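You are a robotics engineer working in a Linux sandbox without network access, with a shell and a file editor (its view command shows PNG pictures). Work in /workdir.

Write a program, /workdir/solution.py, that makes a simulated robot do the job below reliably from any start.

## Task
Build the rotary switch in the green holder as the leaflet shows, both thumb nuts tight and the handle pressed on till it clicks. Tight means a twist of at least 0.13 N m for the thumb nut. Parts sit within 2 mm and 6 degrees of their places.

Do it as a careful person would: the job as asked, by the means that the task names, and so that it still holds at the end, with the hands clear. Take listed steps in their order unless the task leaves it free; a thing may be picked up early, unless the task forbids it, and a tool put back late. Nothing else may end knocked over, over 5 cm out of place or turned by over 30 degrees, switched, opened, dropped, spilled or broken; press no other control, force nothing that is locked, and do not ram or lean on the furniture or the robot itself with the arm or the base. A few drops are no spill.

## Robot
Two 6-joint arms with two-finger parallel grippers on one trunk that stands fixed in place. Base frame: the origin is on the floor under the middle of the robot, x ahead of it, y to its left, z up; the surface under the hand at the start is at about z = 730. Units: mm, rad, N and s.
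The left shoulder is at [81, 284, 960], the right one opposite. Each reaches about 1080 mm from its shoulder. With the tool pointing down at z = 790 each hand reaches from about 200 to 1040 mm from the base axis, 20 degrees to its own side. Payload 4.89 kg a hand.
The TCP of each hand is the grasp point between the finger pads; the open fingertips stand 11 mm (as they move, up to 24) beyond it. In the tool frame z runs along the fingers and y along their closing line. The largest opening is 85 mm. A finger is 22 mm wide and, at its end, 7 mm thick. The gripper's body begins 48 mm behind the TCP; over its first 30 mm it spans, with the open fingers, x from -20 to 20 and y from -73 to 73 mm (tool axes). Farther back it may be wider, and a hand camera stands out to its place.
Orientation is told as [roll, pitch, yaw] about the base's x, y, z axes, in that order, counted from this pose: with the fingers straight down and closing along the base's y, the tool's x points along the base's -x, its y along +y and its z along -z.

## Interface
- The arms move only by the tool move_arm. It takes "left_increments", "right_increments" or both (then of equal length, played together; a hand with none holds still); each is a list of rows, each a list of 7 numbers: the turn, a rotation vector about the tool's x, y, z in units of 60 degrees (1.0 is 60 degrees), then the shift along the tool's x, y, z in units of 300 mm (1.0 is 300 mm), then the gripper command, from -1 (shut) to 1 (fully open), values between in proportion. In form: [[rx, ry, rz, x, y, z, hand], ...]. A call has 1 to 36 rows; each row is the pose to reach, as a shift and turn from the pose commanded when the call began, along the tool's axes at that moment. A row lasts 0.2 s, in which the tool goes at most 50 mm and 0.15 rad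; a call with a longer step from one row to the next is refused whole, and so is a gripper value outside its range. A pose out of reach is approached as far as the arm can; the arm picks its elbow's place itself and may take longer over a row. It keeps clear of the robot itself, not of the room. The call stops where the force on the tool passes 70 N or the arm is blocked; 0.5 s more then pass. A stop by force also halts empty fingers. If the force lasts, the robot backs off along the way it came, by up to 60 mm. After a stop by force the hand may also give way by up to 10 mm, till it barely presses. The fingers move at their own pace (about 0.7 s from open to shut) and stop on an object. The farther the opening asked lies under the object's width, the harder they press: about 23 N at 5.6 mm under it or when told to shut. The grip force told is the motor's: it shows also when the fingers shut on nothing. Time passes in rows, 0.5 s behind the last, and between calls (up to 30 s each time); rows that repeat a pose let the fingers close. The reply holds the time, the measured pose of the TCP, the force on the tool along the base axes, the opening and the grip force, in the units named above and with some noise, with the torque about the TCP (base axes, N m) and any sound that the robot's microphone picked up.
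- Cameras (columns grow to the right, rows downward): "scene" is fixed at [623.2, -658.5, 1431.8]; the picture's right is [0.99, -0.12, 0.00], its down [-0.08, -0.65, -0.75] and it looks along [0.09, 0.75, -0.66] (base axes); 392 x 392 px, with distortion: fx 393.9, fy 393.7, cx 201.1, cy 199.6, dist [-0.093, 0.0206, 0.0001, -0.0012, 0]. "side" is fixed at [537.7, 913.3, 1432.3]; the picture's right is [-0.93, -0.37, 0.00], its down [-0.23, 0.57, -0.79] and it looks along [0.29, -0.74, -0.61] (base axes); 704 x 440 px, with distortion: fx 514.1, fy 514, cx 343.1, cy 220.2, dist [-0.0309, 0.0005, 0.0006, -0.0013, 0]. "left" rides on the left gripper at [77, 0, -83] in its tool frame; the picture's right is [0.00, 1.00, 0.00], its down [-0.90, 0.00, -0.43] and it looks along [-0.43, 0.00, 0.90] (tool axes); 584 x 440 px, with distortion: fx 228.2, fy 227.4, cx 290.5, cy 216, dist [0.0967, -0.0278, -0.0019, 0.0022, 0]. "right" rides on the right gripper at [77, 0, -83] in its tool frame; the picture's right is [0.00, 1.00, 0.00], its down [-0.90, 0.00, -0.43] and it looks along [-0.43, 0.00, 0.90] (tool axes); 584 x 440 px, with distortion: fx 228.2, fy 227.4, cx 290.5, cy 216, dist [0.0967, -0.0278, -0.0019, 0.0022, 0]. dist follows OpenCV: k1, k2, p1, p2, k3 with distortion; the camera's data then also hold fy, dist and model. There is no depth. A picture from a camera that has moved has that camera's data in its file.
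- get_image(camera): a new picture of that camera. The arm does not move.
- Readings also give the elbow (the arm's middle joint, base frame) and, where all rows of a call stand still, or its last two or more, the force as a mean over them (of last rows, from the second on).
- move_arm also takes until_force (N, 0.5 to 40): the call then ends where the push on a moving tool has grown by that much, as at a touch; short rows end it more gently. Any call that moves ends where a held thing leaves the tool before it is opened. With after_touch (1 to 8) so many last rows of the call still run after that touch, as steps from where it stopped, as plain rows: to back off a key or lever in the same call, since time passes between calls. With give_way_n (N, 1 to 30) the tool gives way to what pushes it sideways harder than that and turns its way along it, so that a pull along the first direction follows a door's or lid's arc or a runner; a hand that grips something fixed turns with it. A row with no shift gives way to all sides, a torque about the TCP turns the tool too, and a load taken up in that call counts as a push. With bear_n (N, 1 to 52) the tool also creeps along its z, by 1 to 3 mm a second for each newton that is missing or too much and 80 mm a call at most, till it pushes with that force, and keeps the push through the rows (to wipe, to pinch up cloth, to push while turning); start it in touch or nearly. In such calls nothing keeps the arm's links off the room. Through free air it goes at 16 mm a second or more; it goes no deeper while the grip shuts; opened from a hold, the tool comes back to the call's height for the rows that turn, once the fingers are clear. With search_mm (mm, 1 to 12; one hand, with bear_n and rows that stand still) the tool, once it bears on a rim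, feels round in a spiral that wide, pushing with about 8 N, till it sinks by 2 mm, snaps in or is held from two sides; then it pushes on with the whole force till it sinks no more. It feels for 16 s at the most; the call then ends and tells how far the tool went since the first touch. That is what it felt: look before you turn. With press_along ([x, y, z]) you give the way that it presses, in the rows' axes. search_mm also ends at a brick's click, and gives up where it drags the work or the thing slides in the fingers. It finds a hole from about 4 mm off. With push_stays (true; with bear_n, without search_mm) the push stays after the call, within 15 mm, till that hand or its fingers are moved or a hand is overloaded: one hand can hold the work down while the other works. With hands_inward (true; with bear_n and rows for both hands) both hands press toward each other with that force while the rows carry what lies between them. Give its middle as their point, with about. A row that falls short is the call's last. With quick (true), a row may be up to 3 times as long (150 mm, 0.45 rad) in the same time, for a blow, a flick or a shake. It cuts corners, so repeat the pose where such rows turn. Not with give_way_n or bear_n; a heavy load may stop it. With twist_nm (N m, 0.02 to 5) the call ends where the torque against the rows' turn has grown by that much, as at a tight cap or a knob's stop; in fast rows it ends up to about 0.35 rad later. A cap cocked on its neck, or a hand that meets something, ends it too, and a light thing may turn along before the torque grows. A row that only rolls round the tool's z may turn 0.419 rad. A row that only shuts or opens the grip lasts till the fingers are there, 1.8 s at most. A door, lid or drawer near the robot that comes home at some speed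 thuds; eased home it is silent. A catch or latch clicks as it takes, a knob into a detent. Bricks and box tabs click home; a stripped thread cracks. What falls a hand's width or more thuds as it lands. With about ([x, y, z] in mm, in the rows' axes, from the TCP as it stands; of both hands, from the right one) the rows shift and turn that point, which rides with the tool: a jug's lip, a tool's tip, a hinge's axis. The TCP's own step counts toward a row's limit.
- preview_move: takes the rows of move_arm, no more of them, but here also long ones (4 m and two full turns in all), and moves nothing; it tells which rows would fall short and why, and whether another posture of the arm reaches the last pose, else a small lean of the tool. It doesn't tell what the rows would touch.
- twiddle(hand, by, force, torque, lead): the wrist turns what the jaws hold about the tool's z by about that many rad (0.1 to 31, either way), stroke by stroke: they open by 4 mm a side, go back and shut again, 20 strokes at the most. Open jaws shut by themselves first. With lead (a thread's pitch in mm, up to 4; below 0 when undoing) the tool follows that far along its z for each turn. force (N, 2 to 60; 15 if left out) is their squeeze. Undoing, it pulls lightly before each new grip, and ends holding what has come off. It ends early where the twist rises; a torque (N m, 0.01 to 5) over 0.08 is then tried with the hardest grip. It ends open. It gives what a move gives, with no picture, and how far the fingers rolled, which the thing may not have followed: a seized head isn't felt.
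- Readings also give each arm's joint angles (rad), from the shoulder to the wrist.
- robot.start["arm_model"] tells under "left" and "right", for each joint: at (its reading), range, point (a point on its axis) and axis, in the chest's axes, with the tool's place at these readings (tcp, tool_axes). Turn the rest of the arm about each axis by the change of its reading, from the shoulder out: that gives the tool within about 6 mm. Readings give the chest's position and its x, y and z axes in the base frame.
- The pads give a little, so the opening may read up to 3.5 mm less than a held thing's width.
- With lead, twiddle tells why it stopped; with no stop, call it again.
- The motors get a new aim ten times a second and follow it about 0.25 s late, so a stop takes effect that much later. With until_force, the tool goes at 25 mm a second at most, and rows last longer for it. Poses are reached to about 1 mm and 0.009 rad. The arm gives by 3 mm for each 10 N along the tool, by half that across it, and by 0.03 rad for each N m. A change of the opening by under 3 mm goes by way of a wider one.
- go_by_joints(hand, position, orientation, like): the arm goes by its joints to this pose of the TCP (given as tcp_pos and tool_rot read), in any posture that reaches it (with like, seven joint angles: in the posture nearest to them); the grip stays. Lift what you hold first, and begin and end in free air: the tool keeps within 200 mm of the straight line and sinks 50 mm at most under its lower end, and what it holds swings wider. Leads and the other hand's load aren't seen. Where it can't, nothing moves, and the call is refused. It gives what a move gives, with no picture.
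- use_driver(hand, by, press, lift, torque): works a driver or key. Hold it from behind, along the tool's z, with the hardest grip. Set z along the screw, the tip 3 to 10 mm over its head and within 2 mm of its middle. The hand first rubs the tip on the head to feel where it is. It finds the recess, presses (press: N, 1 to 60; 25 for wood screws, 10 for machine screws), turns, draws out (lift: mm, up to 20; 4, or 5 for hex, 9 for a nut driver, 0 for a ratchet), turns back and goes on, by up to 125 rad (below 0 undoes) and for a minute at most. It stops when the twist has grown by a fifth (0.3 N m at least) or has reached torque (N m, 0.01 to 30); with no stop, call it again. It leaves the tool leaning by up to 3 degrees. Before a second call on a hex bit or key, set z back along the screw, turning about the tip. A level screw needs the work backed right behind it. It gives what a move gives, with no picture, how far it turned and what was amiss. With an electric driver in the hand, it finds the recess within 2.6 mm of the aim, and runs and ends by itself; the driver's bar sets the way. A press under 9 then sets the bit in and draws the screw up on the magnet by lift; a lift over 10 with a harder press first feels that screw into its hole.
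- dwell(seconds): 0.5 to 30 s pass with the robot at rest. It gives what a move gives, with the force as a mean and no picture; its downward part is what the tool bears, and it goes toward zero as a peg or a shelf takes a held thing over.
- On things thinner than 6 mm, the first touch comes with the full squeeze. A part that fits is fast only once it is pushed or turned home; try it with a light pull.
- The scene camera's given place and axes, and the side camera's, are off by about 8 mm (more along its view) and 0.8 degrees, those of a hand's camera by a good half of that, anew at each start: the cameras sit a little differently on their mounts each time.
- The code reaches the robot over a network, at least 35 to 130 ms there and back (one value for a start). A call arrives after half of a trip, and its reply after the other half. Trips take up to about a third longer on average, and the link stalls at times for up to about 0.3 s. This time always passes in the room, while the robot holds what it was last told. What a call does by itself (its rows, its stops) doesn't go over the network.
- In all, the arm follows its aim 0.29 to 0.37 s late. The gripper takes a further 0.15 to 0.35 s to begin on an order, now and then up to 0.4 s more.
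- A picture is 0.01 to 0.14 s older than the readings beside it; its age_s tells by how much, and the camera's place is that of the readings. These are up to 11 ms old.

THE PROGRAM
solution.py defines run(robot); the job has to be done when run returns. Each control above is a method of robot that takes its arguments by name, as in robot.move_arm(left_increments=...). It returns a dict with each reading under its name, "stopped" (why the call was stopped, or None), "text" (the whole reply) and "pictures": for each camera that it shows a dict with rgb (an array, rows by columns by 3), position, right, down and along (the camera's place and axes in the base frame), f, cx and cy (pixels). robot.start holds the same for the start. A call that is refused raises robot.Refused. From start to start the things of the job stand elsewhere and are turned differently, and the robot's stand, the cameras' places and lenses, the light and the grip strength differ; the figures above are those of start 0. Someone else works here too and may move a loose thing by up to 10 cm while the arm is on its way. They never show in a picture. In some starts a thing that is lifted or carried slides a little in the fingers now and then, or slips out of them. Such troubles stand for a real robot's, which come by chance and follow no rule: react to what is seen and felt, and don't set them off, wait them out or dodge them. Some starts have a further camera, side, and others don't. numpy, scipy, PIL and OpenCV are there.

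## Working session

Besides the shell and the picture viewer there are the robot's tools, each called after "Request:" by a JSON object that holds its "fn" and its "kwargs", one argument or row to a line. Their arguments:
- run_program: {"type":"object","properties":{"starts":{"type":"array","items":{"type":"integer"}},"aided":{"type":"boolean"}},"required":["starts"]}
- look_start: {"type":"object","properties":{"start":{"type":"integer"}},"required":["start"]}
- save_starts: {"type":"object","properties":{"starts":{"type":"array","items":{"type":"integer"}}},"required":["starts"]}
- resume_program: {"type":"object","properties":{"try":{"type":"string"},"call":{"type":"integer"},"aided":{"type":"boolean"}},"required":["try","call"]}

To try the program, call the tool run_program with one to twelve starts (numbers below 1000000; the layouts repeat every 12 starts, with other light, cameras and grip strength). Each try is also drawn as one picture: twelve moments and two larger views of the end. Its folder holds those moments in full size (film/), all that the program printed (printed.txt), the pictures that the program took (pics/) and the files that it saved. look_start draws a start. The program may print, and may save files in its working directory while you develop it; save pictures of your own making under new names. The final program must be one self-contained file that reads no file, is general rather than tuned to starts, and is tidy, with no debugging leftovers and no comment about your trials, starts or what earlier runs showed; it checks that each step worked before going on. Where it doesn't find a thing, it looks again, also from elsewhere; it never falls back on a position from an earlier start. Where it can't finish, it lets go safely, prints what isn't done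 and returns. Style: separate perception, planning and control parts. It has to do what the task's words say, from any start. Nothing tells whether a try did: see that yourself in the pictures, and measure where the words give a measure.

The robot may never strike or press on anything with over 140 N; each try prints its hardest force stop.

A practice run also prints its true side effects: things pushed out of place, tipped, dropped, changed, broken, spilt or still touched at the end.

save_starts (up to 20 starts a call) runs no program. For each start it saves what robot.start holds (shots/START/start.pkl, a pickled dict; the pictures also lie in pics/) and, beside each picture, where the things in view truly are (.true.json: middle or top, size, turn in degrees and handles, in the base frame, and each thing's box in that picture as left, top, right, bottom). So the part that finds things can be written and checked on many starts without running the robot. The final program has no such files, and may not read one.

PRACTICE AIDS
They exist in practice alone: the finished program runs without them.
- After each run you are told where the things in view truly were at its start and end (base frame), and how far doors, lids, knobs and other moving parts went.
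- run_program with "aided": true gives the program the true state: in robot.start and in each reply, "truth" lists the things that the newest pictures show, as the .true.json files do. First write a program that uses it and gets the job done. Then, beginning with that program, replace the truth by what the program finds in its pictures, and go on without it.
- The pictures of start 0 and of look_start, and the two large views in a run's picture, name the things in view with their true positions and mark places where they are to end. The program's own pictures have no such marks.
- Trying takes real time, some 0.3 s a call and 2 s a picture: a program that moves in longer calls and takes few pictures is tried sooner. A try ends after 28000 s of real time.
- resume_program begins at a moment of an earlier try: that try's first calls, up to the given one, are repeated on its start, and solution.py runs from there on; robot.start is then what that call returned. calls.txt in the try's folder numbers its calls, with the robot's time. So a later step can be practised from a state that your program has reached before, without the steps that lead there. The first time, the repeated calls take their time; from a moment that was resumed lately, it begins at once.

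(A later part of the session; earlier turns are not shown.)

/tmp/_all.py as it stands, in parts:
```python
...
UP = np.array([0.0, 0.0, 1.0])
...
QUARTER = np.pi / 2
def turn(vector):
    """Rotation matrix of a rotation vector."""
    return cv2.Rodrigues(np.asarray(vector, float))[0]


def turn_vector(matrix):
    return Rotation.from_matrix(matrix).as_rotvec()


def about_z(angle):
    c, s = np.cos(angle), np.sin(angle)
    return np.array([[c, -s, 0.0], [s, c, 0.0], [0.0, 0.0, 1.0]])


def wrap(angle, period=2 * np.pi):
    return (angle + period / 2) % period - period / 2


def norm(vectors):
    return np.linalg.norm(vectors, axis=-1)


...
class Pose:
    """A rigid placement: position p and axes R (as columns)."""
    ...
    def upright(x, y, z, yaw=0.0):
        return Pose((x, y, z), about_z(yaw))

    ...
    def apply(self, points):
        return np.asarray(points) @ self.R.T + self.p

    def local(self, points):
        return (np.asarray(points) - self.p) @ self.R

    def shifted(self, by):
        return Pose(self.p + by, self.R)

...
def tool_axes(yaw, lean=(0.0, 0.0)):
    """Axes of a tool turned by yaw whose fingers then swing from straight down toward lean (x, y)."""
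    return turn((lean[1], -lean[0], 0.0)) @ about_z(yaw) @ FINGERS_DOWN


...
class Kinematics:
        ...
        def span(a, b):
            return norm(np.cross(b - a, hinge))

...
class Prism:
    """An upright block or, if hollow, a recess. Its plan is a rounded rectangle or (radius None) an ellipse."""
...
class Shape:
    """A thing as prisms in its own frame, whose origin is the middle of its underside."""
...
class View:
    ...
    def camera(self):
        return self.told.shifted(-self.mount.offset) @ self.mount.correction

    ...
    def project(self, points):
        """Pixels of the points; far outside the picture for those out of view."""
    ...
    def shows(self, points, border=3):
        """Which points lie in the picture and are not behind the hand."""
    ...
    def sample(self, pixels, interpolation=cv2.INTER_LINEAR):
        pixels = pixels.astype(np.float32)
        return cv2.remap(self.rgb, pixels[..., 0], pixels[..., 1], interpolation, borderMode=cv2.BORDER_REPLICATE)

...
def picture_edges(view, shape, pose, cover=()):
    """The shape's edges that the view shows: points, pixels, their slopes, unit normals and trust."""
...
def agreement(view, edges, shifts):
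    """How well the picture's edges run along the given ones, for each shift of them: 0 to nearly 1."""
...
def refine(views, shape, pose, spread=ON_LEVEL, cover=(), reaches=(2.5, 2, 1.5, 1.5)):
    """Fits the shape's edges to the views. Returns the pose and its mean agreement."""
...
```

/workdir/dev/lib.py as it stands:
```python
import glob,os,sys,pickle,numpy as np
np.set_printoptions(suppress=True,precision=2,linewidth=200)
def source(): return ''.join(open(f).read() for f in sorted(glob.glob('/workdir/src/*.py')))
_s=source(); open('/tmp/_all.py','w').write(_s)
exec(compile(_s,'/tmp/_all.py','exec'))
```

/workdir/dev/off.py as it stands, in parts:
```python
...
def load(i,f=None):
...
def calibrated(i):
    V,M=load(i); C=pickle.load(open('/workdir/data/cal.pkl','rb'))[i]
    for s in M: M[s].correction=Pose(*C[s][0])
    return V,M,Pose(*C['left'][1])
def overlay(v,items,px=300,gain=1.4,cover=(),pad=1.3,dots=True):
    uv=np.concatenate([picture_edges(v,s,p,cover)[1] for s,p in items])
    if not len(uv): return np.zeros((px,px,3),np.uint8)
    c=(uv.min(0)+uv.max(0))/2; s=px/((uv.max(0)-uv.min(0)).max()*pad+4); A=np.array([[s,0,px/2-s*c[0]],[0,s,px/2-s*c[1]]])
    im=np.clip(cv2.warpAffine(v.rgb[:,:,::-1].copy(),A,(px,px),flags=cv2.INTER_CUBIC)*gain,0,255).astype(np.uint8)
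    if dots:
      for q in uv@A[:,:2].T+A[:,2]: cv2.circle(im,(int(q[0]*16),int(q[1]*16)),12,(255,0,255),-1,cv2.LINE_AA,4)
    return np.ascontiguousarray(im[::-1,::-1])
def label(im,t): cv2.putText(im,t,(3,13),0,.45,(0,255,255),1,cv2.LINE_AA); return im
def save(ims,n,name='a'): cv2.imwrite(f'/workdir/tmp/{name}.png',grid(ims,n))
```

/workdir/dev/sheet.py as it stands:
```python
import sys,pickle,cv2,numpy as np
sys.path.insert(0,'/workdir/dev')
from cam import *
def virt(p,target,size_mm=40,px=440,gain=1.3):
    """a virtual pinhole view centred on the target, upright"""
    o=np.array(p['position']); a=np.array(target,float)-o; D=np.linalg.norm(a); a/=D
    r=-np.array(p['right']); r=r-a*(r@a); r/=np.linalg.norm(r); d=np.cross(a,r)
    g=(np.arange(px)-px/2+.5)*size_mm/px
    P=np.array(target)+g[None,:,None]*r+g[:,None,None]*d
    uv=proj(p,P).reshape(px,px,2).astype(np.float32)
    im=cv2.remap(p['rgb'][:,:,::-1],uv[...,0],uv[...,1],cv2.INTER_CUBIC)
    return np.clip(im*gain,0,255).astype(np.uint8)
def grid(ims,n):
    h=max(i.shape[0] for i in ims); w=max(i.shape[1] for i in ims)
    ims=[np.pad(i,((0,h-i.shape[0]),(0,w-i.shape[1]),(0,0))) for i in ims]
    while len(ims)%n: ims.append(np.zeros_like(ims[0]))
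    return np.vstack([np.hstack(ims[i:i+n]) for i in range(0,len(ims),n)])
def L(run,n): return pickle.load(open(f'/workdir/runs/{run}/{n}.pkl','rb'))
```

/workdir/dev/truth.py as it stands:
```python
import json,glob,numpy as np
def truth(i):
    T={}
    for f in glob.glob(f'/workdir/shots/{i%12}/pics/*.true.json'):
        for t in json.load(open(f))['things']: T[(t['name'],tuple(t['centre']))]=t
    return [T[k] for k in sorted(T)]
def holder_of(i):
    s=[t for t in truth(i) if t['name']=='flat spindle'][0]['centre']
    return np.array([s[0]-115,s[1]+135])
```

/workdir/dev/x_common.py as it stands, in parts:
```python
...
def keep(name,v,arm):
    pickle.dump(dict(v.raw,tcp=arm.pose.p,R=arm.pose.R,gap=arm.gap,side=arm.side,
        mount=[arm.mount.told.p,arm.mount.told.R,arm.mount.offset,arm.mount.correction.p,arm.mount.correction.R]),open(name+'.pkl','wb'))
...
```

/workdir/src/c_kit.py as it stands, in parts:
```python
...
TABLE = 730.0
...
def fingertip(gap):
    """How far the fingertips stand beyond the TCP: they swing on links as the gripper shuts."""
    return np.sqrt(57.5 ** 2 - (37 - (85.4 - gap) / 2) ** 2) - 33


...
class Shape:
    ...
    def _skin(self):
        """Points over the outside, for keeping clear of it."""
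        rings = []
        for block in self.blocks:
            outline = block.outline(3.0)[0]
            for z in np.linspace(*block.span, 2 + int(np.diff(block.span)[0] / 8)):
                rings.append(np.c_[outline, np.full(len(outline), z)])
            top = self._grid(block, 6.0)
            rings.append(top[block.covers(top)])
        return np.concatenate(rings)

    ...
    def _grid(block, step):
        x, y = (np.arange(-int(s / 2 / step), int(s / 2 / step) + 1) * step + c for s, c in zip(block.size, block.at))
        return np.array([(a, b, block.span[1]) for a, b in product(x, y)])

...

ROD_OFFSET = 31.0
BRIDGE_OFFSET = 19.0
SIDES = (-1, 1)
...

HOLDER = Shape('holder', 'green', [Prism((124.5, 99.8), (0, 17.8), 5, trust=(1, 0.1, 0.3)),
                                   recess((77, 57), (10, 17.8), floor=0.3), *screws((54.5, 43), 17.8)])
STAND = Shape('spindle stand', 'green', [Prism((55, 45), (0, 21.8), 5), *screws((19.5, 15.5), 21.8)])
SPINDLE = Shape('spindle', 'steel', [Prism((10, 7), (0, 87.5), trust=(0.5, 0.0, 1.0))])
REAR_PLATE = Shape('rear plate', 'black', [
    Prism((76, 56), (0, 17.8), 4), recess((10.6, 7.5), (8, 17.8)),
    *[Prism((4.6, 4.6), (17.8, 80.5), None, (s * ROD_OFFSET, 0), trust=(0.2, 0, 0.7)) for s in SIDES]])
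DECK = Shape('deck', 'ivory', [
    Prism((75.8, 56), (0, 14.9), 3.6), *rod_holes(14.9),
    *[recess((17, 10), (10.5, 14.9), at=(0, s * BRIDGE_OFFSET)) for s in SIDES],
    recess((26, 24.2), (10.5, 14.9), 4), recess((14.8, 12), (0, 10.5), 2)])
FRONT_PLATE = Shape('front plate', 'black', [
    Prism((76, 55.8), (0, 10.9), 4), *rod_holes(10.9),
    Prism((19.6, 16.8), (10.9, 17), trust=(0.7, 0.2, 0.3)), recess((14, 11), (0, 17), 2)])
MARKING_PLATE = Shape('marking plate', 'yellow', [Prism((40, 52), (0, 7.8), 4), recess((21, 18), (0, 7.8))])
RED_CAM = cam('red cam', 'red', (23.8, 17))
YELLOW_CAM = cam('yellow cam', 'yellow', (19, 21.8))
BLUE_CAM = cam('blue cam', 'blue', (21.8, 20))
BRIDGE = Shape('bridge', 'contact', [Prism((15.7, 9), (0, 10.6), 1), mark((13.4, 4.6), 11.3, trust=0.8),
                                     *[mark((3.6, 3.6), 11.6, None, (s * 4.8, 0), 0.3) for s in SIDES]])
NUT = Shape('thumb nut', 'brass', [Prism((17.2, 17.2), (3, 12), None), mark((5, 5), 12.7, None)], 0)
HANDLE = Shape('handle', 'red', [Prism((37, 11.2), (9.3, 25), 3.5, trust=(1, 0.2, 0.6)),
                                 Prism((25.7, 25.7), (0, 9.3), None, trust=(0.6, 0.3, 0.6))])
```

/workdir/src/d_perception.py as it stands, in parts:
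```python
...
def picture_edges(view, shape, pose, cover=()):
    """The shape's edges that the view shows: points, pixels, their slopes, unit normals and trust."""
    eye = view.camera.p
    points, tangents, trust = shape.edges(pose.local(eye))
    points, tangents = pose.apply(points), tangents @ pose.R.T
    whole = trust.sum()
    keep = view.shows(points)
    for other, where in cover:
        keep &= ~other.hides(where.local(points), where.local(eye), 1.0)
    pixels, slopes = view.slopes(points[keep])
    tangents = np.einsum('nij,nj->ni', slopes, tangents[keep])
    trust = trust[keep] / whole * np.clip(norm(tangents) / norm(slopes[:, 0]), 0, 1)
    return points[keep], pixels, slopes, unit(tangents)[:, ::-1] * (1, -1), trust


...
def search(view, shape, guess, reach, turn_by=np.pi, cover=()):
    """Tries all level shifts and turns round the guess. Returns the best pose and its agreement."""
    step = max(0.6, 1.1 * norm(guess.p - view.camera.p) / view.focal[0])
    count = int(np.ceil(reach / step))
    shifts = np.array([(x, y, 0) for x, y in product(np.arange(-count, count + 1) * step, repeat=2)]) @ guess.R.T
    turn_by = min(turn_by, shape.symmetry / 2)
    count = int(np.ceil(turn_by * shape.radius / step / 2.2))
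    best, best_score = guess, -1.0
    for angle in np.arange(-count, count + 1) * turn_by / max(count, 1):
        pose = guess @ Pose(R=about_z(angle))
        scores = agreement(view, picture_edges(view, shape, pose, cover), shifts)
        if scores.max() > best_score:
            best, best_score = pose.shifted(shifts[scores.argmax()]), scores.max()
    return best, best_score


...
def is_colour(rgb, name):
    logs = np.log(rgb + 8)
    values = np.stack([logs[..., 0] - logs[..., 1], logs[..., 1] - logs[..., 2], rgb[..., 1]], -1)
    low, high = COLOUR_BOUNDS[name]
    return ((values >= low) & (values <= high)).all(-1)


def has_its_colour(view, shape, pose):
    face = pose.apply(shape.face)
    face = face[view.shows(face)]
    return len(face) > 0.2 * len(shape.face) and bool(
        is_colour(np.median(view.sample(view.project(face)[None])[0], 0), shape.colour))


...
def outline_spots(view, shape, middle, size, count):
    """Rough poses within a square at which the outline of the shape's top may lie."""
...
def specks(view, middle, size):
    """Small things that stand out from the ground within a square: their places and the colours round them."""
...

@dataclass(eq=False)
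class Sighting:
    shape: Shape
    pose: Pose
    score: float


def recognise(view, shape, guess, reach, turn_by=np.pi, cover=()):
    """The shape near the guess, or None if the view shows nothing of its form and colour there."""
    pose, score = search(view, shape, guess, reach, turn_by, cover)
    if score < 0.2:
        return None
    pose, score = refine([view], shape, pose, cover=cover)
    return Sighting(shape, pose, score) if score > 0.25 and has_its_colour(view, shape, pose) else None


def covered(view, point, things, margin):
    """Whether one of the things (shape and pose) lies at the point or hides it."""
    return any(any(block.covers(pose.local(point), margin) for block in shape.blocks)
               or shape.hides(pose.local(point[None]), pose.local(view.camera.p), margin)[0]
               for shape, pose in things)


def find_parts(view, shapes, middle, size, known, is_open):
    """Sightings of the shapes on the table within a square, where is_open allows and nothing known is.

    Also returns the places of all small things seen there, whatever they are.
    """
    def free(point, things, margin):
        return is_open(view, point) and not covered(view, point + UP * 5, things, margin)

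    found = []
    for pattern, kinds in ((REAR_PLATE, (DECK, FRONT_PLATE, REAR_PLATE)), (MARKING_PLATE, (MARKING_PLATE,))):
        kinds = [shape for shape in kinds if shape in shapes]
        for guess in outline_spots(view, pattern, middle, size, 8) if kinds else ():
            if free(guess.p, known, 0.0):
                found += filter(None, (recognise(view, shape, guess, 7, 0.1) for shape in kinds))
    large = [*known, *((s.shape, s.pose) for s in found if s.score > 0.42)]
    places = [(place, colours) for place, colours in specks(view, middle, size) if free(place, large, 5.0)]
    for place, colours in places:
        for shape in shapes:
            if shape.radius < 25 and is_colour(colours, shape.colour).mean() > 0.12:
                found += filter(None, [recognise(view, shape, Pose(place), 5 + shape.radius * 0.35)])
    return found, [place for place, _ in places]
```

View /workdir/tmp/a.png

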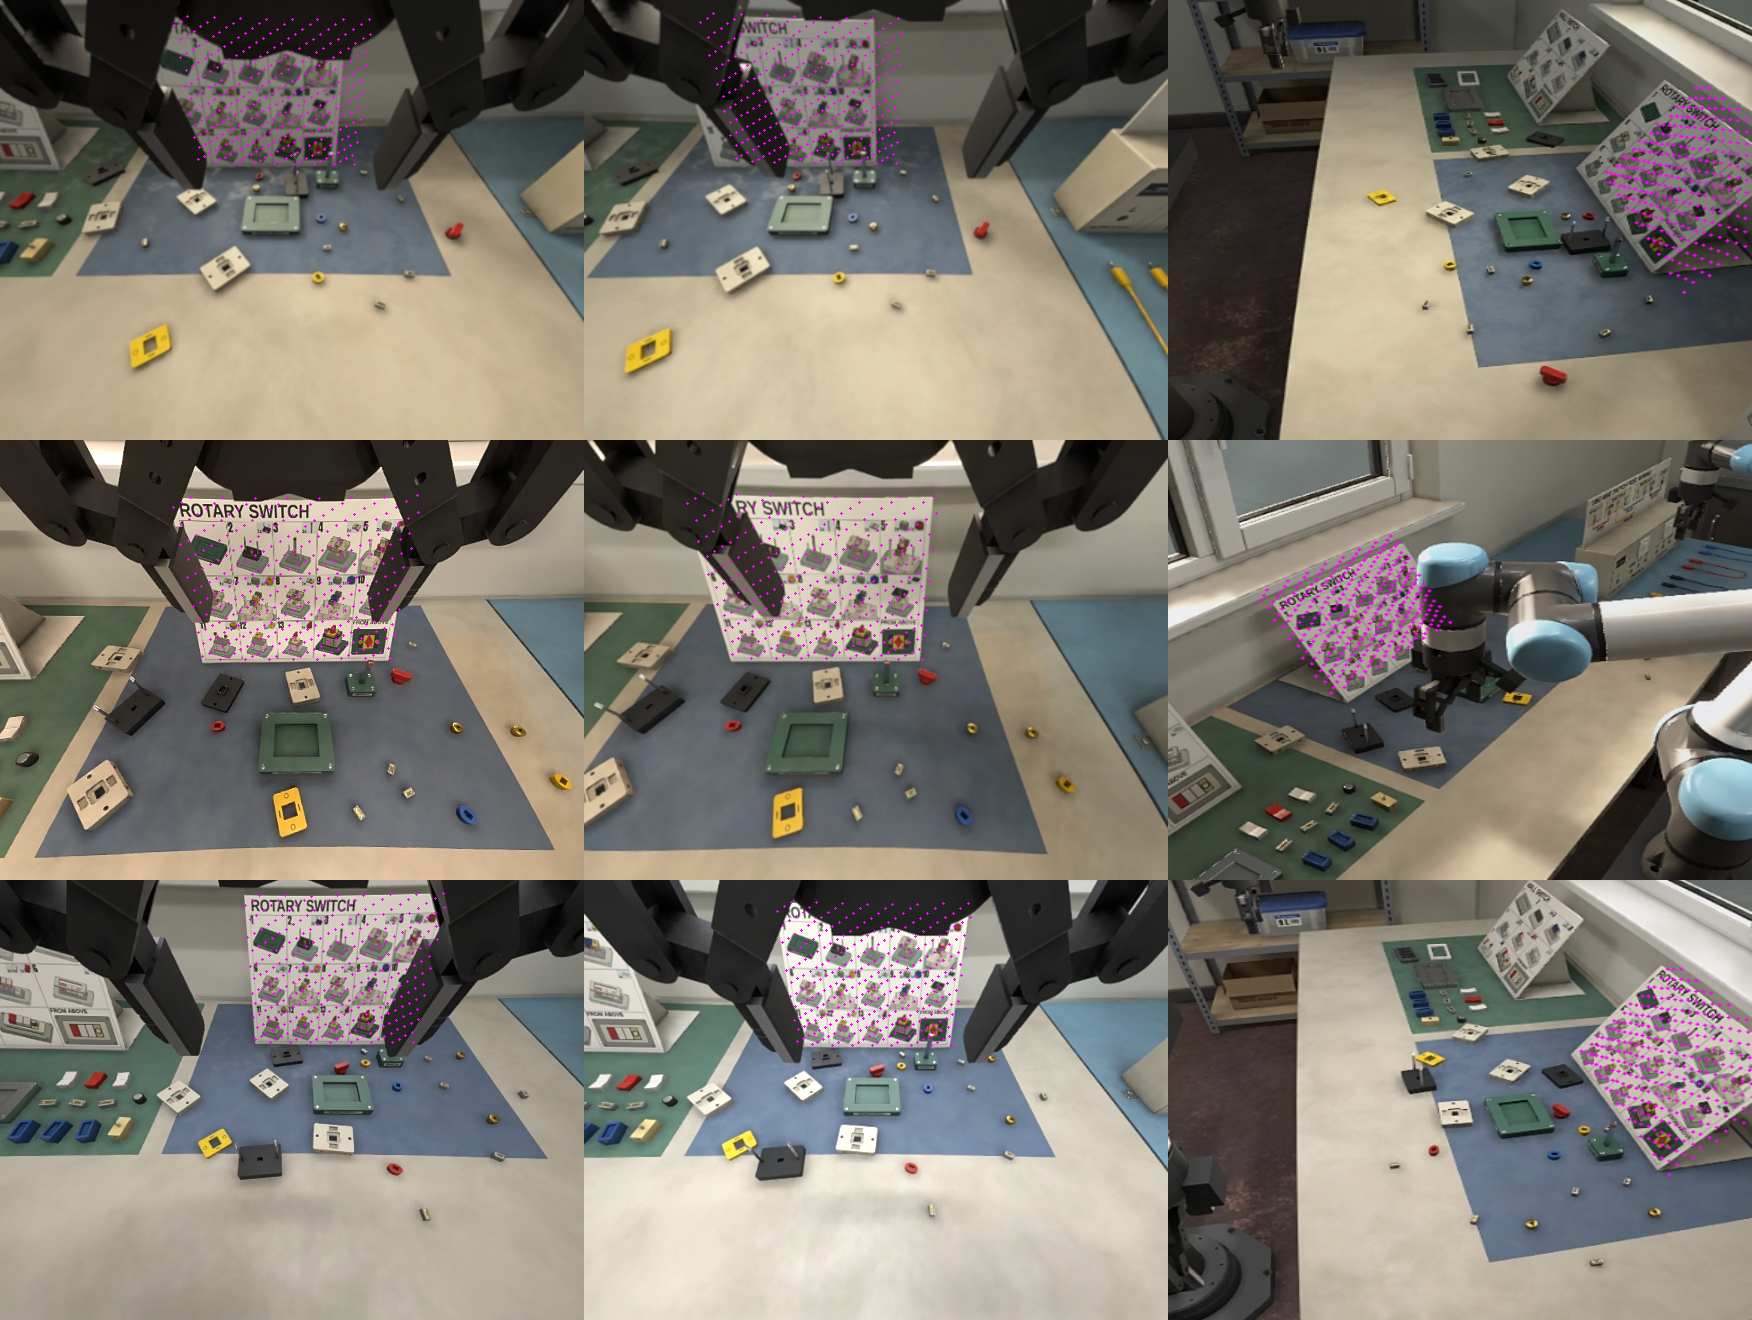

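```bash
cd /workdir/dev; cat > t_leaf.py <<'E'
from off import *
def mk(h,w): return Shape('leaflet','ivory',[Prism((h,w),(0,1),at=(h/2,0),trust=(1,0,0))])
tilt=turn((0,-np.radians(60),0))
ims=[]
for i in range(12):
    V,M,H=calibrated(i); vs=[V['over_left'],V['over_right']]
    L=mk(297,420); best=(-1,)
    for dy in range(-100,101,20):
        g=Pose(H.p+(193,dy,0),tilt); sh=np.array([(x,y,0) for x in np.arange(-20,20.1,1.5) for y in np.arange(-10,10,1.5)])
        s=sum(agreement(v,picture_edges(v,L,g),sh) for v in vs)/2
        if s.max()>best[0]: best=(s.max(),g.shifted(sh[s.argmax()]))
    allv=[v for n,v in V.items() if n!='scene' and picture_edges(v,L,best[1])[4].sum()>.1]
    p=best[1]; res=[]
    for h,w in product((285,291,297,303,309),(408,414,420,426,432)):
        q,s=refine(allv,mk(h,w),p,(5,5,5,.01,.03,.01),reaches=(5,4,3,2,1.5)); res.append((s,h,w,q))
    s,h,w,q=max(res,key=lambda r:r[0])
    print(i,round(best[0],2),best[1].p-H.p,len(allv),round(s,2),h,w,q.p-H.p,np.degrees(turn_vector(q.R)))
    ims.append(overlay(vs[i%2],[(mk(h,w),q)],300,1))
save(ims,6)
E
python t_leaf.py
```

```text
0 0.4 [179.   43.5   0. ] 10 0.27 285 414 [178.78  42.18  -0.48] [ -1.28 -59.81   0.48]
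1 0.49 [186.5 -81.    0. ] 8 0.44 285 420 [182.72 -79.19   4.73] [ -0.24 -60.08  -0.39]
2 0.66 [183.5  -1.    0. ] 10 0.42 285 420 [182.12  -2.04   4.67] [  0.24 -60.06   0.36]
3 0.38 [179.   17.5   0. ] 12 0.37 285 420 [179.01  19.73   4.91] [ -1.14 -60.08  -2.15]
4 0.46 [188.   14.5   0. ] 8 0.41 285 420 [186.74  15.21   4.69] [  0.41 -60.22   0.98]
5 0.32 [173.   -5.5   0. ] 11 0.27 285 432 [172.62  -4.88  -2.5 ] [ -0.59 -60.67   0.47]
6 0.67 [191.   26.5   0. ] 9 0.44 285 420 [189.48  26.62   4.4 ] [ -0.23 -60.19  -0.65]
7 0.46 [188.  -45.5   0. ] 10 0.26 285 414 [184.08 -49.79   2.74] [ -0.35 -60.32   1.12]
8 0.46 [191.  33.   0.] 6 0.45 285 420 [187.02  30.09   4.39] [  0.38 -60.29   0.71]
9 0.57 [180.5  -2.5   0. ] 11 0.39 285 420 [178.2   -0.25   4.52] [  0.   -60.23  -0.06]
10 0.51 [182.  -1.   0.] 9 0.37 285 420 [177.93  -0.19   5.  ] [ -0.03 -60.11   0.01]
11 0.5 [189.5  11.5   0. ] 8 0.27 285 426 [190.85  10.43  -1.2 ] [ -0.53 -62.08   0.32]
```

View /workdir/tmp/a.png

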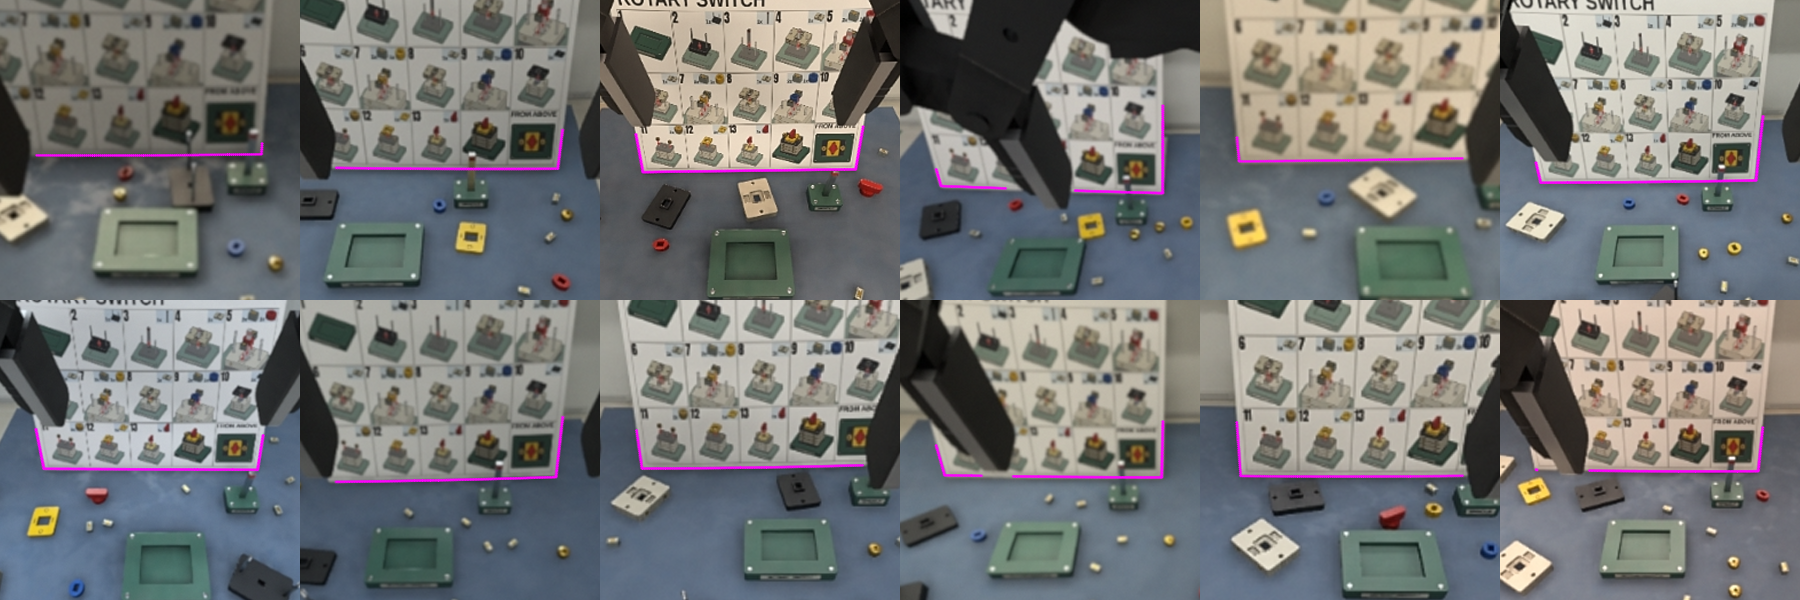

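```bash
cd /workdir/dev; python - <<'E'
from off import *
ims=[]
for i in (0,3,4,6,9,11):
    V,M,H=calibrated(i); res=2.0
    xs=np.arange(H.p[0]+400,H.p[0]-400,-res); ys=np.arange(H.p[1]+900,H.p[1]-900,-res)
    P=np.stack([*np.meshgrid(xs,ys,indexing='ij'),np.full((len(xs),len(ys)),730.)],-1)
    best=np.zeros(P.shape[:2]); out=np.zeros(P.shape,np.uint8)
    for n,v in V.items():
        if n=='scene' or n.startswith('cal'): continue
        ok=v.shows(P.reshape(-1,3)).reshape(P.shape[:2]); q=ok*(v.camera.p[2]-730)/norm(P-v.camera.p)**2; m=q>best
        out[m]=v.sample(v.project(P))[...,::-1][m]; best[m]=q[m]
    for y in range(-800,801,100): cv2.line(out,(int((900-y)/res),0),(int((900-y)/res),8 if y%500 else 400),(0,255,255),1)
    ims.append(label(out,str(i)))
save(ims,2)
E
```

```text
(no output)
```

View /workdir/tmp/a.png

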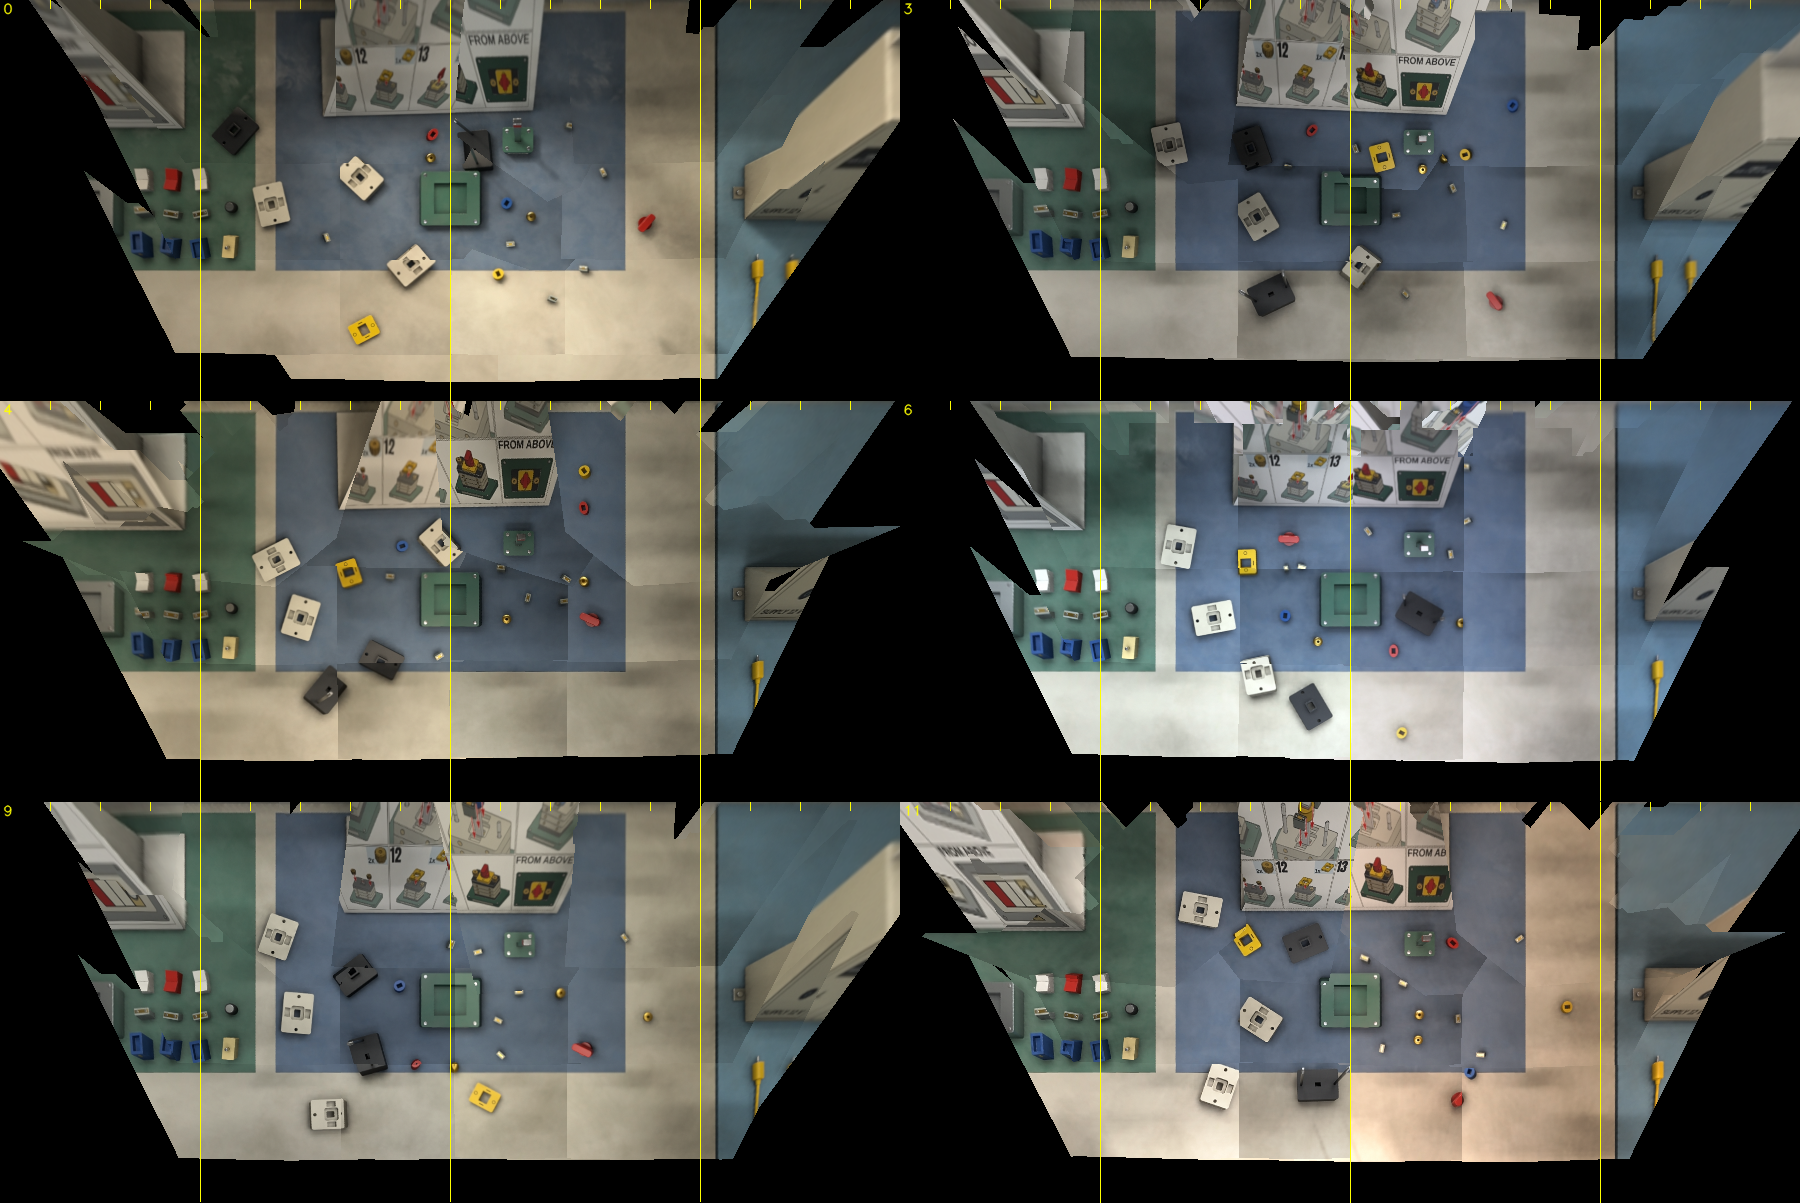

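```bash
cd /workdir; cp -r src /workdir/tmp/src_v0; python - <<'E'
import re
p='/workdir/src/c_kit.py'; s=open(p).read()
s=s.replace('''ROD_OFFSET = 31.0
''','''@dataclass(eq=False)
class Thing:
    """A shape at a pose, with how strongly the pictures speak for it."""
    shape: Shape
    pose: Pose
    score: float = 1.0

    @property
    def skin(self):
        return self.pose.apply(self.shape.skin)

    def hides(self, points, eye, margin):
        return self.shape.hides(self.pose.local(points), self.pose.local(eye), margin)

    def covers(self, points, margin=0.0):
        """Which points lie within its plan."""
        return np.any([block.covers(self.pose.local(points), margin) for block in self.shape.blocks], 0)


ROD_OFFSET = 31.0
''')
s=s.replace('''HOLDER = Shape(''','''LEAFLET = Shape('leaflet', 'ivory', [Prism((297, 420), (0, 1), at=(148.5, 0), trust=(1, 0, 0))])
LEAFLET_AXES = turn((0, -np.pi / 3, 0))
HOLDER = Shape(''')
s+='''SPINDLE_IN_STAND = Pose((0, 0, 4))


@dataclass(frozen=True)
class Grip:
    """How the fingers take a part."""
    along: str              # the part's axis along which they close
    width: float
    tip: float              # height of the fingertips over its underside
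    offset: float = 0.0     # of the fingers from its middle, across the closing line

    def hold(self, pitch=0.0):
        """The tool's pose in the part's frame, with the fingers pitched about the closing line."""
        yaw = QUARTER if self.along == 'x' else 0.0
        across = about_z(yaw)[:, 0]
        axes = tool_axes(yaw, across[:2] * pitch)
        tips = across * (self.offset + 10 * np.sin(pitch)) + UP * (self.tip + 11 * abs(np.sin(pitch)))
        return Pose(tips - axes[:, 2] * fingertip(self.width), axes)


FITTING_GRIPS = {       # these leave the fingers room where the part goes
    REAR_PLATE: [Grip('y', 56, 9.5)],
    SPINDLE: [Grip('x', 10, 66)],
    DECK: [Grip('y', 56, 8.5)],
    RED_CAM: [Grip('y', 17, 5.5)],
    YELLOW_CAM: [Grip('x', 19, 5.5), Grip('y', 21.8, 5.5)],
    BLUE_CAM: [Grip('y', 20, 5.5)],
    BRIDGE: [Grip('x', 16, 5.5, -6.5), Grip('x', 16, 5.5, 6.5)],
    FRONT_PLATE: [Grip('y', 56, 3)],
    NUT: [Grip('y', 17.2, 1.8)],
    MARKING_PLATE: [Grip('y', 52, 2)],
    HANDLE: [Grip('y', 11.2, 11.5)]}


def shifting_grips(shape):
    """Grips that will do for moving a part to another place on the table."""
    if shape in (SPINDLE, NUT, HANDLE):
        return FITTING_GRIPS[shape]
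    block = shape.blocks[0]
    tip = max(2.0, block.span[1] - 9)
    return [Grip('y', block.size[1], tip), Grip('x', block.size[0], tip)]


@dataclass(frozen=True)
class Step:
    """One part of the leaflet. Its seat is in the holder's frame, whose x runs along the line of the rods."""
    name: str
    shape: Shape
    seat: Pose
    entry: float        # the height of its underside at which it first meets the others


SPINDLE_TOP = 103.0
ROD_TOP = 91.0
PLATE_TOP = 84.0


def leaflet_steps():
    def step(name, shape, entry, x=0.0, y=0.0, z=0.0, yaw=0.0):
        return Step(name, shape, Pose.upright(x, y, z, yaw), entry)

    steps = [step('rear plate', REAR_PLATE, HOLDER.height, z=10), step('spindle', SPINDLE, 28, z=15)]
    for level, shape in enumerate((RED_CAM, YELLOW_CAM, BLUE_CAM)):
        z = 28 + 15 * level
        steps += [step(f'deck {level + 1}', DECK, SPINDLE_TOP, z=z), step(shape.name, shape, SPINDLE_TOP, z=z + 10.5)]
        steps += [step(f'bridge {2 * level + n + 1}', BRIDGE, z + 15, y=side * BRIDGE_OFFSET, z=z + 10.5)
                  for n, side in enumerate(SIDES)]
    steps.append(step('front plate', FRONT_PLATE, SPINDLE_TOP, z=73))
    steps += [step(f'thumb nut {n + 1}', NUT, ROD_TOP, x=side * ROD_OFFSET, z=PLATE_TOP)
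              for n, side in enumerate(SIDES)]
    return steps + [step('marking plate', MARKING_PLATE, SPINDLE_TOP, z=PLATE_TOP),
                    step('handle', HANDLE, SPINDLE_TOP, z=92, yaw=QUARTER)]
'''
s=s.replace("""            top = self._grid(block, 6.0)""","""            top = self._grid(block, 8.0)""")
open(p,'w').write(s)

p='/workdir/src/d_perception.py'; s=open(p).read()
s=s.replace('''    for other, where in cover:
        keep &= ~other.hides(where.local(points), where.local(eye), 1.0)
''','''    for thing in cover:
        keep[keep] = ~thing.hides(points[keep], eye, 1.0)
''')
s=s.replace('''repeat=2)]) @ guess.R.T''','''repeat=2)])''')
s=s[:s.index('@dataclass(eq=False)\nclass Sighting')]
s+='''def recognise(view, shape, guess, reach, turn_by=np.pi, cover=()):
    """The shape near the guess, or None if the view shows nothing of its form and colour there."""
    pose, score = search(view, shape, guess, reach, turn_by, cover)
    if score < 0.2:
        return None
    pose, score = refine([view], shape, pose, cover=cover)
    return Thing(shape, pose, score) if score > 0.25 and has_its_colour(view, shape, pose) else None


def best_of(things):
    return max(filter(None, things), key=lambda thing: thing.score, default=None)


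def find_fixture(views, shape, middle, size):
    """The best sighting of the holder or the stand within a square, or None."""
    return best_of(recognise(view, shape, guess, 10, 0.1)
                   for view in views for guess in outline_spots(view, shape, middle, size, 4))


def find_leaflet(views, holder):
    """The leaflet, which leans back somewhere behind the holder; None if the views do not show it."""
    shifts = np.array([(x, y, 0) for x, y in product(np.arange(-15, 15, 1.5), repeat=2)])
    found = []
    for x, y in product(range(150, 241, 30), range(-150, 151, 30)):
        guess = Pose(holder.p + (x, y, 4.5), LEAFLET_AXES)
        scores = np.mean([agreement(view, picture_edges(view, LEAFLET, guess), shifts) for view in views], 0)
        found.append(Thing(LEAFLET, guess.shifted(shifts[scores.argmax()]), scores.max()))
    return best_of(thing for thing in found if thing.score > 0.15)


def find_parts(view, shapes, middle, size, known):
    """Sightings of the shapes on the table within a square, clear of the known things.

    Also returns the places of all small things seen there, whatever they are.
    """
    def free(point, things, margin):
        point = (point + UP * 5)[None]
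        return not any((thing.covers(point, margin) | thing.hides(point, view.camera.p, margin))[0]
                       for thing in things)

    found = []
    for pattern, kinds in ((REAR_PLATE, (DECK, FRONT_PLATE, REAR_PLATE)), (MARKING_PLATE, (MARKING_PLATE,))):
        kinds = [shape for shape in kinds if shape in shapes]
        for guess in outline_spots(view, pattern, middle, size, 6) if kinds else ():
            if free(guess.p, known, 0.0):
                found += filter(None, (recognise(view, shape, guess, 7, 0.1) for shape in kinds))
    large = [*known, *(thing for thing in found if thing.score > 0.42)]
    places = [(place, colours) for place, colours in specks(view, middle, size) if free(place, large, 5.0)]
    for place, colours in places:
        for shape in shapes:
            if shape.radius < 25 and is_colour(colours, shape.colour).mean() > 0.12:
                found += filter(None, [recognise(view, shape, Pose(place), 5 + shape.radius * 0.35)])
    return found, [place for place, _ in places]
'''
open(p,'w').write(s)
E
cat > src/e_bench.py <<'E'


def distance_between(a, b):
    return norm((a.p - b.p)[:2])


def overlap(a, b):
    """Whether two things could not both be where they were seen."""
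    return bool(a.covers(b.skin, 1.0).any() or b.covers(a.skin, 1.0).any())


class Bench:
    """What is known about the things on the table."""

    LOOKS_NEEDED = 0.2      # the part of a score that chance alone gives
    SIDE_LIMITS = (-580.0, 525.0)       # the neighbours' tall things begin here, counted from the holder
    KIT_LIMITS = (-480.0, 430.0)        # and here their small ones

    def __init__(self, holder, leaflet, steps):
        self.holder, self.leaflet, self.stand = holder, leaflet, None
        self.missing = [step.shape for step in steps]
        self.fitted = []
        self.sightings = []
        self.specks = []

    @property
    def fixtures(self):
        return [thing for thing in (self.holder, self.leaflet, self.stand) if thing]

    def seat(self, step):
        return self.holder.pose @ step.seat

    def note(self, view, middle, size, anywhere=False):
        """Takes in what the view shows within a square. Unless anywhere, the neighbours' parts are left out."""
        known = self.fixtures + self.fitted
        found, places = find_parts(view, list(dict.fromkeys(self.missing)), middle, size, known)
        self.specks += places
        counted = []
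        for thing in sorted(found, key=lambda t: -t.score):
            side = thing.pose.p[1] - self.holder.pose.p[1]
            ours = anywhere or thing.shape.radius > 25 or self.KIT_LIMITS[0] < side < self.KIT_LIMITS[1]
            if ours and not any(self._same(thing, other) for other in counted):
                counted.append(thing)
                self._add(thing)

    @staticmethod
    def _same(a, b):
        return a.shape is b.shape and distance_between(a.pose, b.pose) < 4 + a.shape.radius / 6

    def _add(self, thing):
        for sighting in self.sightings:
            if self._same(thing, sighting[0]):
                sighting.append(thing)
                sighting.sort(key=lambda t: -t.score)
                return
        self.sightings.append([thing])

    def loose(self):
        """The likeliest places of the parts that are still missing, the surest first."""
        def evidence(sighting):
            return sum((t.score - self.LOOKS_NEEDED) * w for t, w in zip(sighting, (1.0, 0.7, 0.3)))

        parts = []
        for thing, *_ in sorted(self.sightings, key=evidence, reverse=True):
            wanted = sum(p.shape is thing.shape for p in parts) < self.missing.count(thing.shape)
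            near = [other for other in [*parts, self.holder, *filter(None, [self.stand])]
                    if distance_between(thing.pose, other.pose) < thing.shape.radius + other.shape.radius + 2]
            if wanted and (thing.shape is SPINDLE or not any(overlap(thing, other) for other in near)):
                parts.append(thing)
        return parts

    def forget(self, thing):
        """Drops all sightings at the thing's place."""
        self.sightings = [s for s in self.sightings if not thing.covers(s[0].pose.p, 3.0)]
        self.specks = [p for p in self.specks if not thing.covers(p, 8.0)]

    def confirm(self, thing):
        """Takes the thing as surely there."""
        self.forget(thing)
        self.sightings.append([thing] * 3)

    def mark_fitted(self, thing):
        self.fitted.append(thing)
        self.missing.remove(thing.shape)

    def surroundings(self):
        """Points on the leaflet, the cheeks that prop it, and the bounds toward the neighbours."""
        board = self.leaflet.skin
        rim = board[np.abs(self.leaflet.pose.local(board)[:, 1]) > 209][::4]
        cheeks = np.concatenate([rim - UP * drop for drop in range(12, 260, 12)])
        bounds = [(x, y, z) for x in range(-100, 400, 20) for y in self.SIDE_LIMITS for z in range(40, 340, 20)]
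        return np.concatenate([board, cheeks[cheeks[:, 2] > TABLE], self.holder.pose.p + bounds])

    def obstacles(self, without=None):
        """Points on everything that the hand has to keep clear of."""
        things = [self.holder, *filter(None, [self.stand]), *self.fitted, *self.loose()]
        return np.concatenate([self.surroundings(), *(thing.skin for thing in things if thing is not without)])
E
git init -q 2>/dev/null; mv src/e_planning.py src/f_planning.py; mv src/f_control.py src/g_control.py
cat > dev/t_bench.py <<'E'
from off import *
import cProfile,pstats
N={'contact deck':'deck','contact bridge':'bridge'}
for i in map(int,sys.argv[1:]):
    V,M,H=calibrated(i); t0=time.time(); ov=[V['over_left'],V['over_right']]
    U,_=load(i); uv=[U['over_left'],U['over_right']]
    h0=find_fixture(uv,HOLDER,np.array([750,50,TABLE]),600); l0=find_leaflet(uv,h0.pose)
    L=find_leaflet(ov+[v for n,v in V.items() if n.startswith('cal')][:0],H)
    cal=[v for n,v in V.items() if n.startswith('cal')]
    S=find_fixture(cal[::2],STAND,H.p,400); S.pose,sc=refine(cal,STAND,S.pose)
    t1=time.time()
    print(i,'holder',h0.pose.p-H.p,round(h0.score,2),'leaflet',l0.pose.p-L.pose.p,L.pose.p-H.p,round(L.score,2),'stand',S.pose.p-H.p,round(np.degrees(S.pose.yaw),1),round(S.score,2),round(sc,2),'%.0fs'%(t1-t0))
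    B=Bench(Thing(HOLDER,H),L,leaflet_steps()); B.stand=S; B.missing.remove(SPINDLE)
    for n,v in V.items():
        if not n.startswith('sur'): continue
        T=H.p+((-220,-30,160)[int(n[-2])],(-340,-115,110,335)[int(n[-1])],0)
        B.note(v,T,380)
    pickle.dump(dict(H=(H.p,H.R),L=L.pose.p,S=(S.pose.p,S.pose.R),sight=[[(t.shape.name,t.pose.p,t.pose.R,t.score) for t in s] for s in B.sightings],specks=B.specks),open(f'/workdir/data/bench{i}.pkl','wb'))
    parts=B.loose(); bad=[]
    for t in truth(i):
        if t['name']=='flat spindle': continue
        n=N.get(t['name'],t['name']); c=np.array(t['centre'][:2])
        if not any(p.shape.name==n and norm(p.pose.p[:2]-c)<4 and abs(wrap(p.pose.yaw-np.radians(t['yaw']),np.pi))<.25 for p in parts): bad.append((n,c-H.p[:2]))
    print('   %.0fs'%(time.time()-t1),len(parts),'parts; missed',bad,'weakest',[(p.shape.name,round(p.score,2)) for p in parts[-2:]],len(B.specks))
E
cd dev; (OMP_NUM_THREADS=1 python t_bench.py 0 1 2 3 4 5 > /tmp/o1 2>&1 & OMP_NUM_THREADS=1 python t_bench.py 6 7 8 9 10 11 > /tmp/o2 2>&1; wait); cat /tmp/o1 /tmp/o2
```

```text
0 holder [-3.84  1.75 -0.  ] 0.62 leaflet [ 0.66 -2.75 -0.  ] [174.   46.5   4.5] 0.41 stand [ 114.77 -135.01   -0.  ] 89.9 0.54 0.27 18s
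   32s 18 parts; missed [] weakest [('front plate', 0.6), ('bridge', 0.41)] 191
1 holder [2.63 2.36 0.  ] 0.63 leaflet [2.63 3.86 0.  ] [181.5 -81.    4.5] 0.5 stand [ 114.94 -135.02    0.  ] 89.9 0.62 0.28 12s
   34s 18 parts; missed [] weakest [('marking plate', 0.77), ('bridge', 0.42)] 140
2 holder [4.28 2.27 0.  ] 0.63 leaflet [2.78 0.77 0.  ] [180.   -1.5   4.5] 0.74 stand [ 114.82 -134.99    0.  ] 90.0 0.52 0.27 12s
   36s 18 parts; missed [] weakest [('bridge', 0.47), ('thumb nut', 0.59)] 162
3 holder [ 3.04 -3.07 -0.  ] 0.57 leaflet [ 9.04 -3.07 -0.  ] [175.5  16.5   4.5] 0.36 stand [ 114.87 -134.94   -0.  ] 90.0 0.58 0.32 12s
   35s 18 parts; missed [] weakest [('bridge', 0.53), ('bridge', 0.41)] 132
4 holder [-0.42  6.07  0.  ] 0.65 leaflet [ 5.58 -7.43  0.  ] [183.   16.5   4.5] 0.45 stand [ 114.74 -135.1     0.  ] 90.0 0.64 0.28 11s
   32s 18 parts; missed [] weakest [('bridge', 0.48), ('bridge', 0.47)] 139
5 holder [-2.47  2.03 -0.  ] 0.64 leaflet [-2.47  0.53 -0.  ] [163.5  -4.5   4.5] 0.65 stand [ 115.1  -135.03   -0.  ] 90.0 0.63 0.28 11s
   31s 18 parts; missed [] weakest [('bridge', 0.46), ('bridge', 0.4)] 129
6 holder [-1.17  0.15  0.  ] 0.59 leaflet [ 0.33 -1.35  0.  ] [187.5  25.5   4.5] 0.71 stand [ -19.39 -119.24   -0.  ] 151.0 0.57 0.29 18s
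   35s 18 parts; missed [('rear plate', array([ -26.91, -135.92]))] weakest [('bridge', 0.49), ('rear plate', 0.31)] 200
7 holder [ 1.29 -5.1   0.  ] 0.57 leaflet [-4.71 -5.1   0.  ] [183.  -45.    4.5] 0.47 stand [ 115.06 -135.37    0.  ] 89.8 0.59 0.27 11s
   35s 18 parts; missed [] weakest [('bridge', 0.51), ('bridge', 0.51)] 160
8 holder [-3.    4.16  0.  ] 0.58 leaflet [-19.5    1.16   0.  ] [184.5  30.    4.5] 0.47 stand [ 115.14 -134.92    0.  ] 90.1 0.62 0.35 13s
   33s 18 parts; missed [('bridge', array([-162.96, -122.99]))] weakest [('bridge', 0.41), ('bridge', 0.36)] 144
9 holder [ 7.18  1.16 -0.  ] 0.61 leaflet [-3.32  5.66 -0.  ] [175.5  -1.5   4.5] 0.61 stand [ 115.24 -135.24   -0.  ] 90.0 0.58 0.31 12s
   36s 18 parts; missed [] weakest [('bridge', 0.58), ('blue cam', 0.7)] 140
10 holder [-1.67 -4.42 -0.  ] 0.66 leaflet [ 1.33 -4.42 -0.  ] [177.    0.    4.5] 0.52 stand [ 115.07 -135.3    -0.  ] 89.9 0.65 0.33 11s
   34s 18 parts; missed [] weakest [('bridge', 0.6), ('bridge', 0.34)] 138
11 holder [ 3.18 -7.67  0.  ] 0.65 leaflet [-10.32  -3.17   0.  ] [184.5   9.    4.5] 0.51 stand [ 115.   -135.07    0.  ] 89.8 0.57 0.3 10s
   32s 18 parts; missed [] weakest [('rear plate', 0.67), ('bridge', 0.54)] 172
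```

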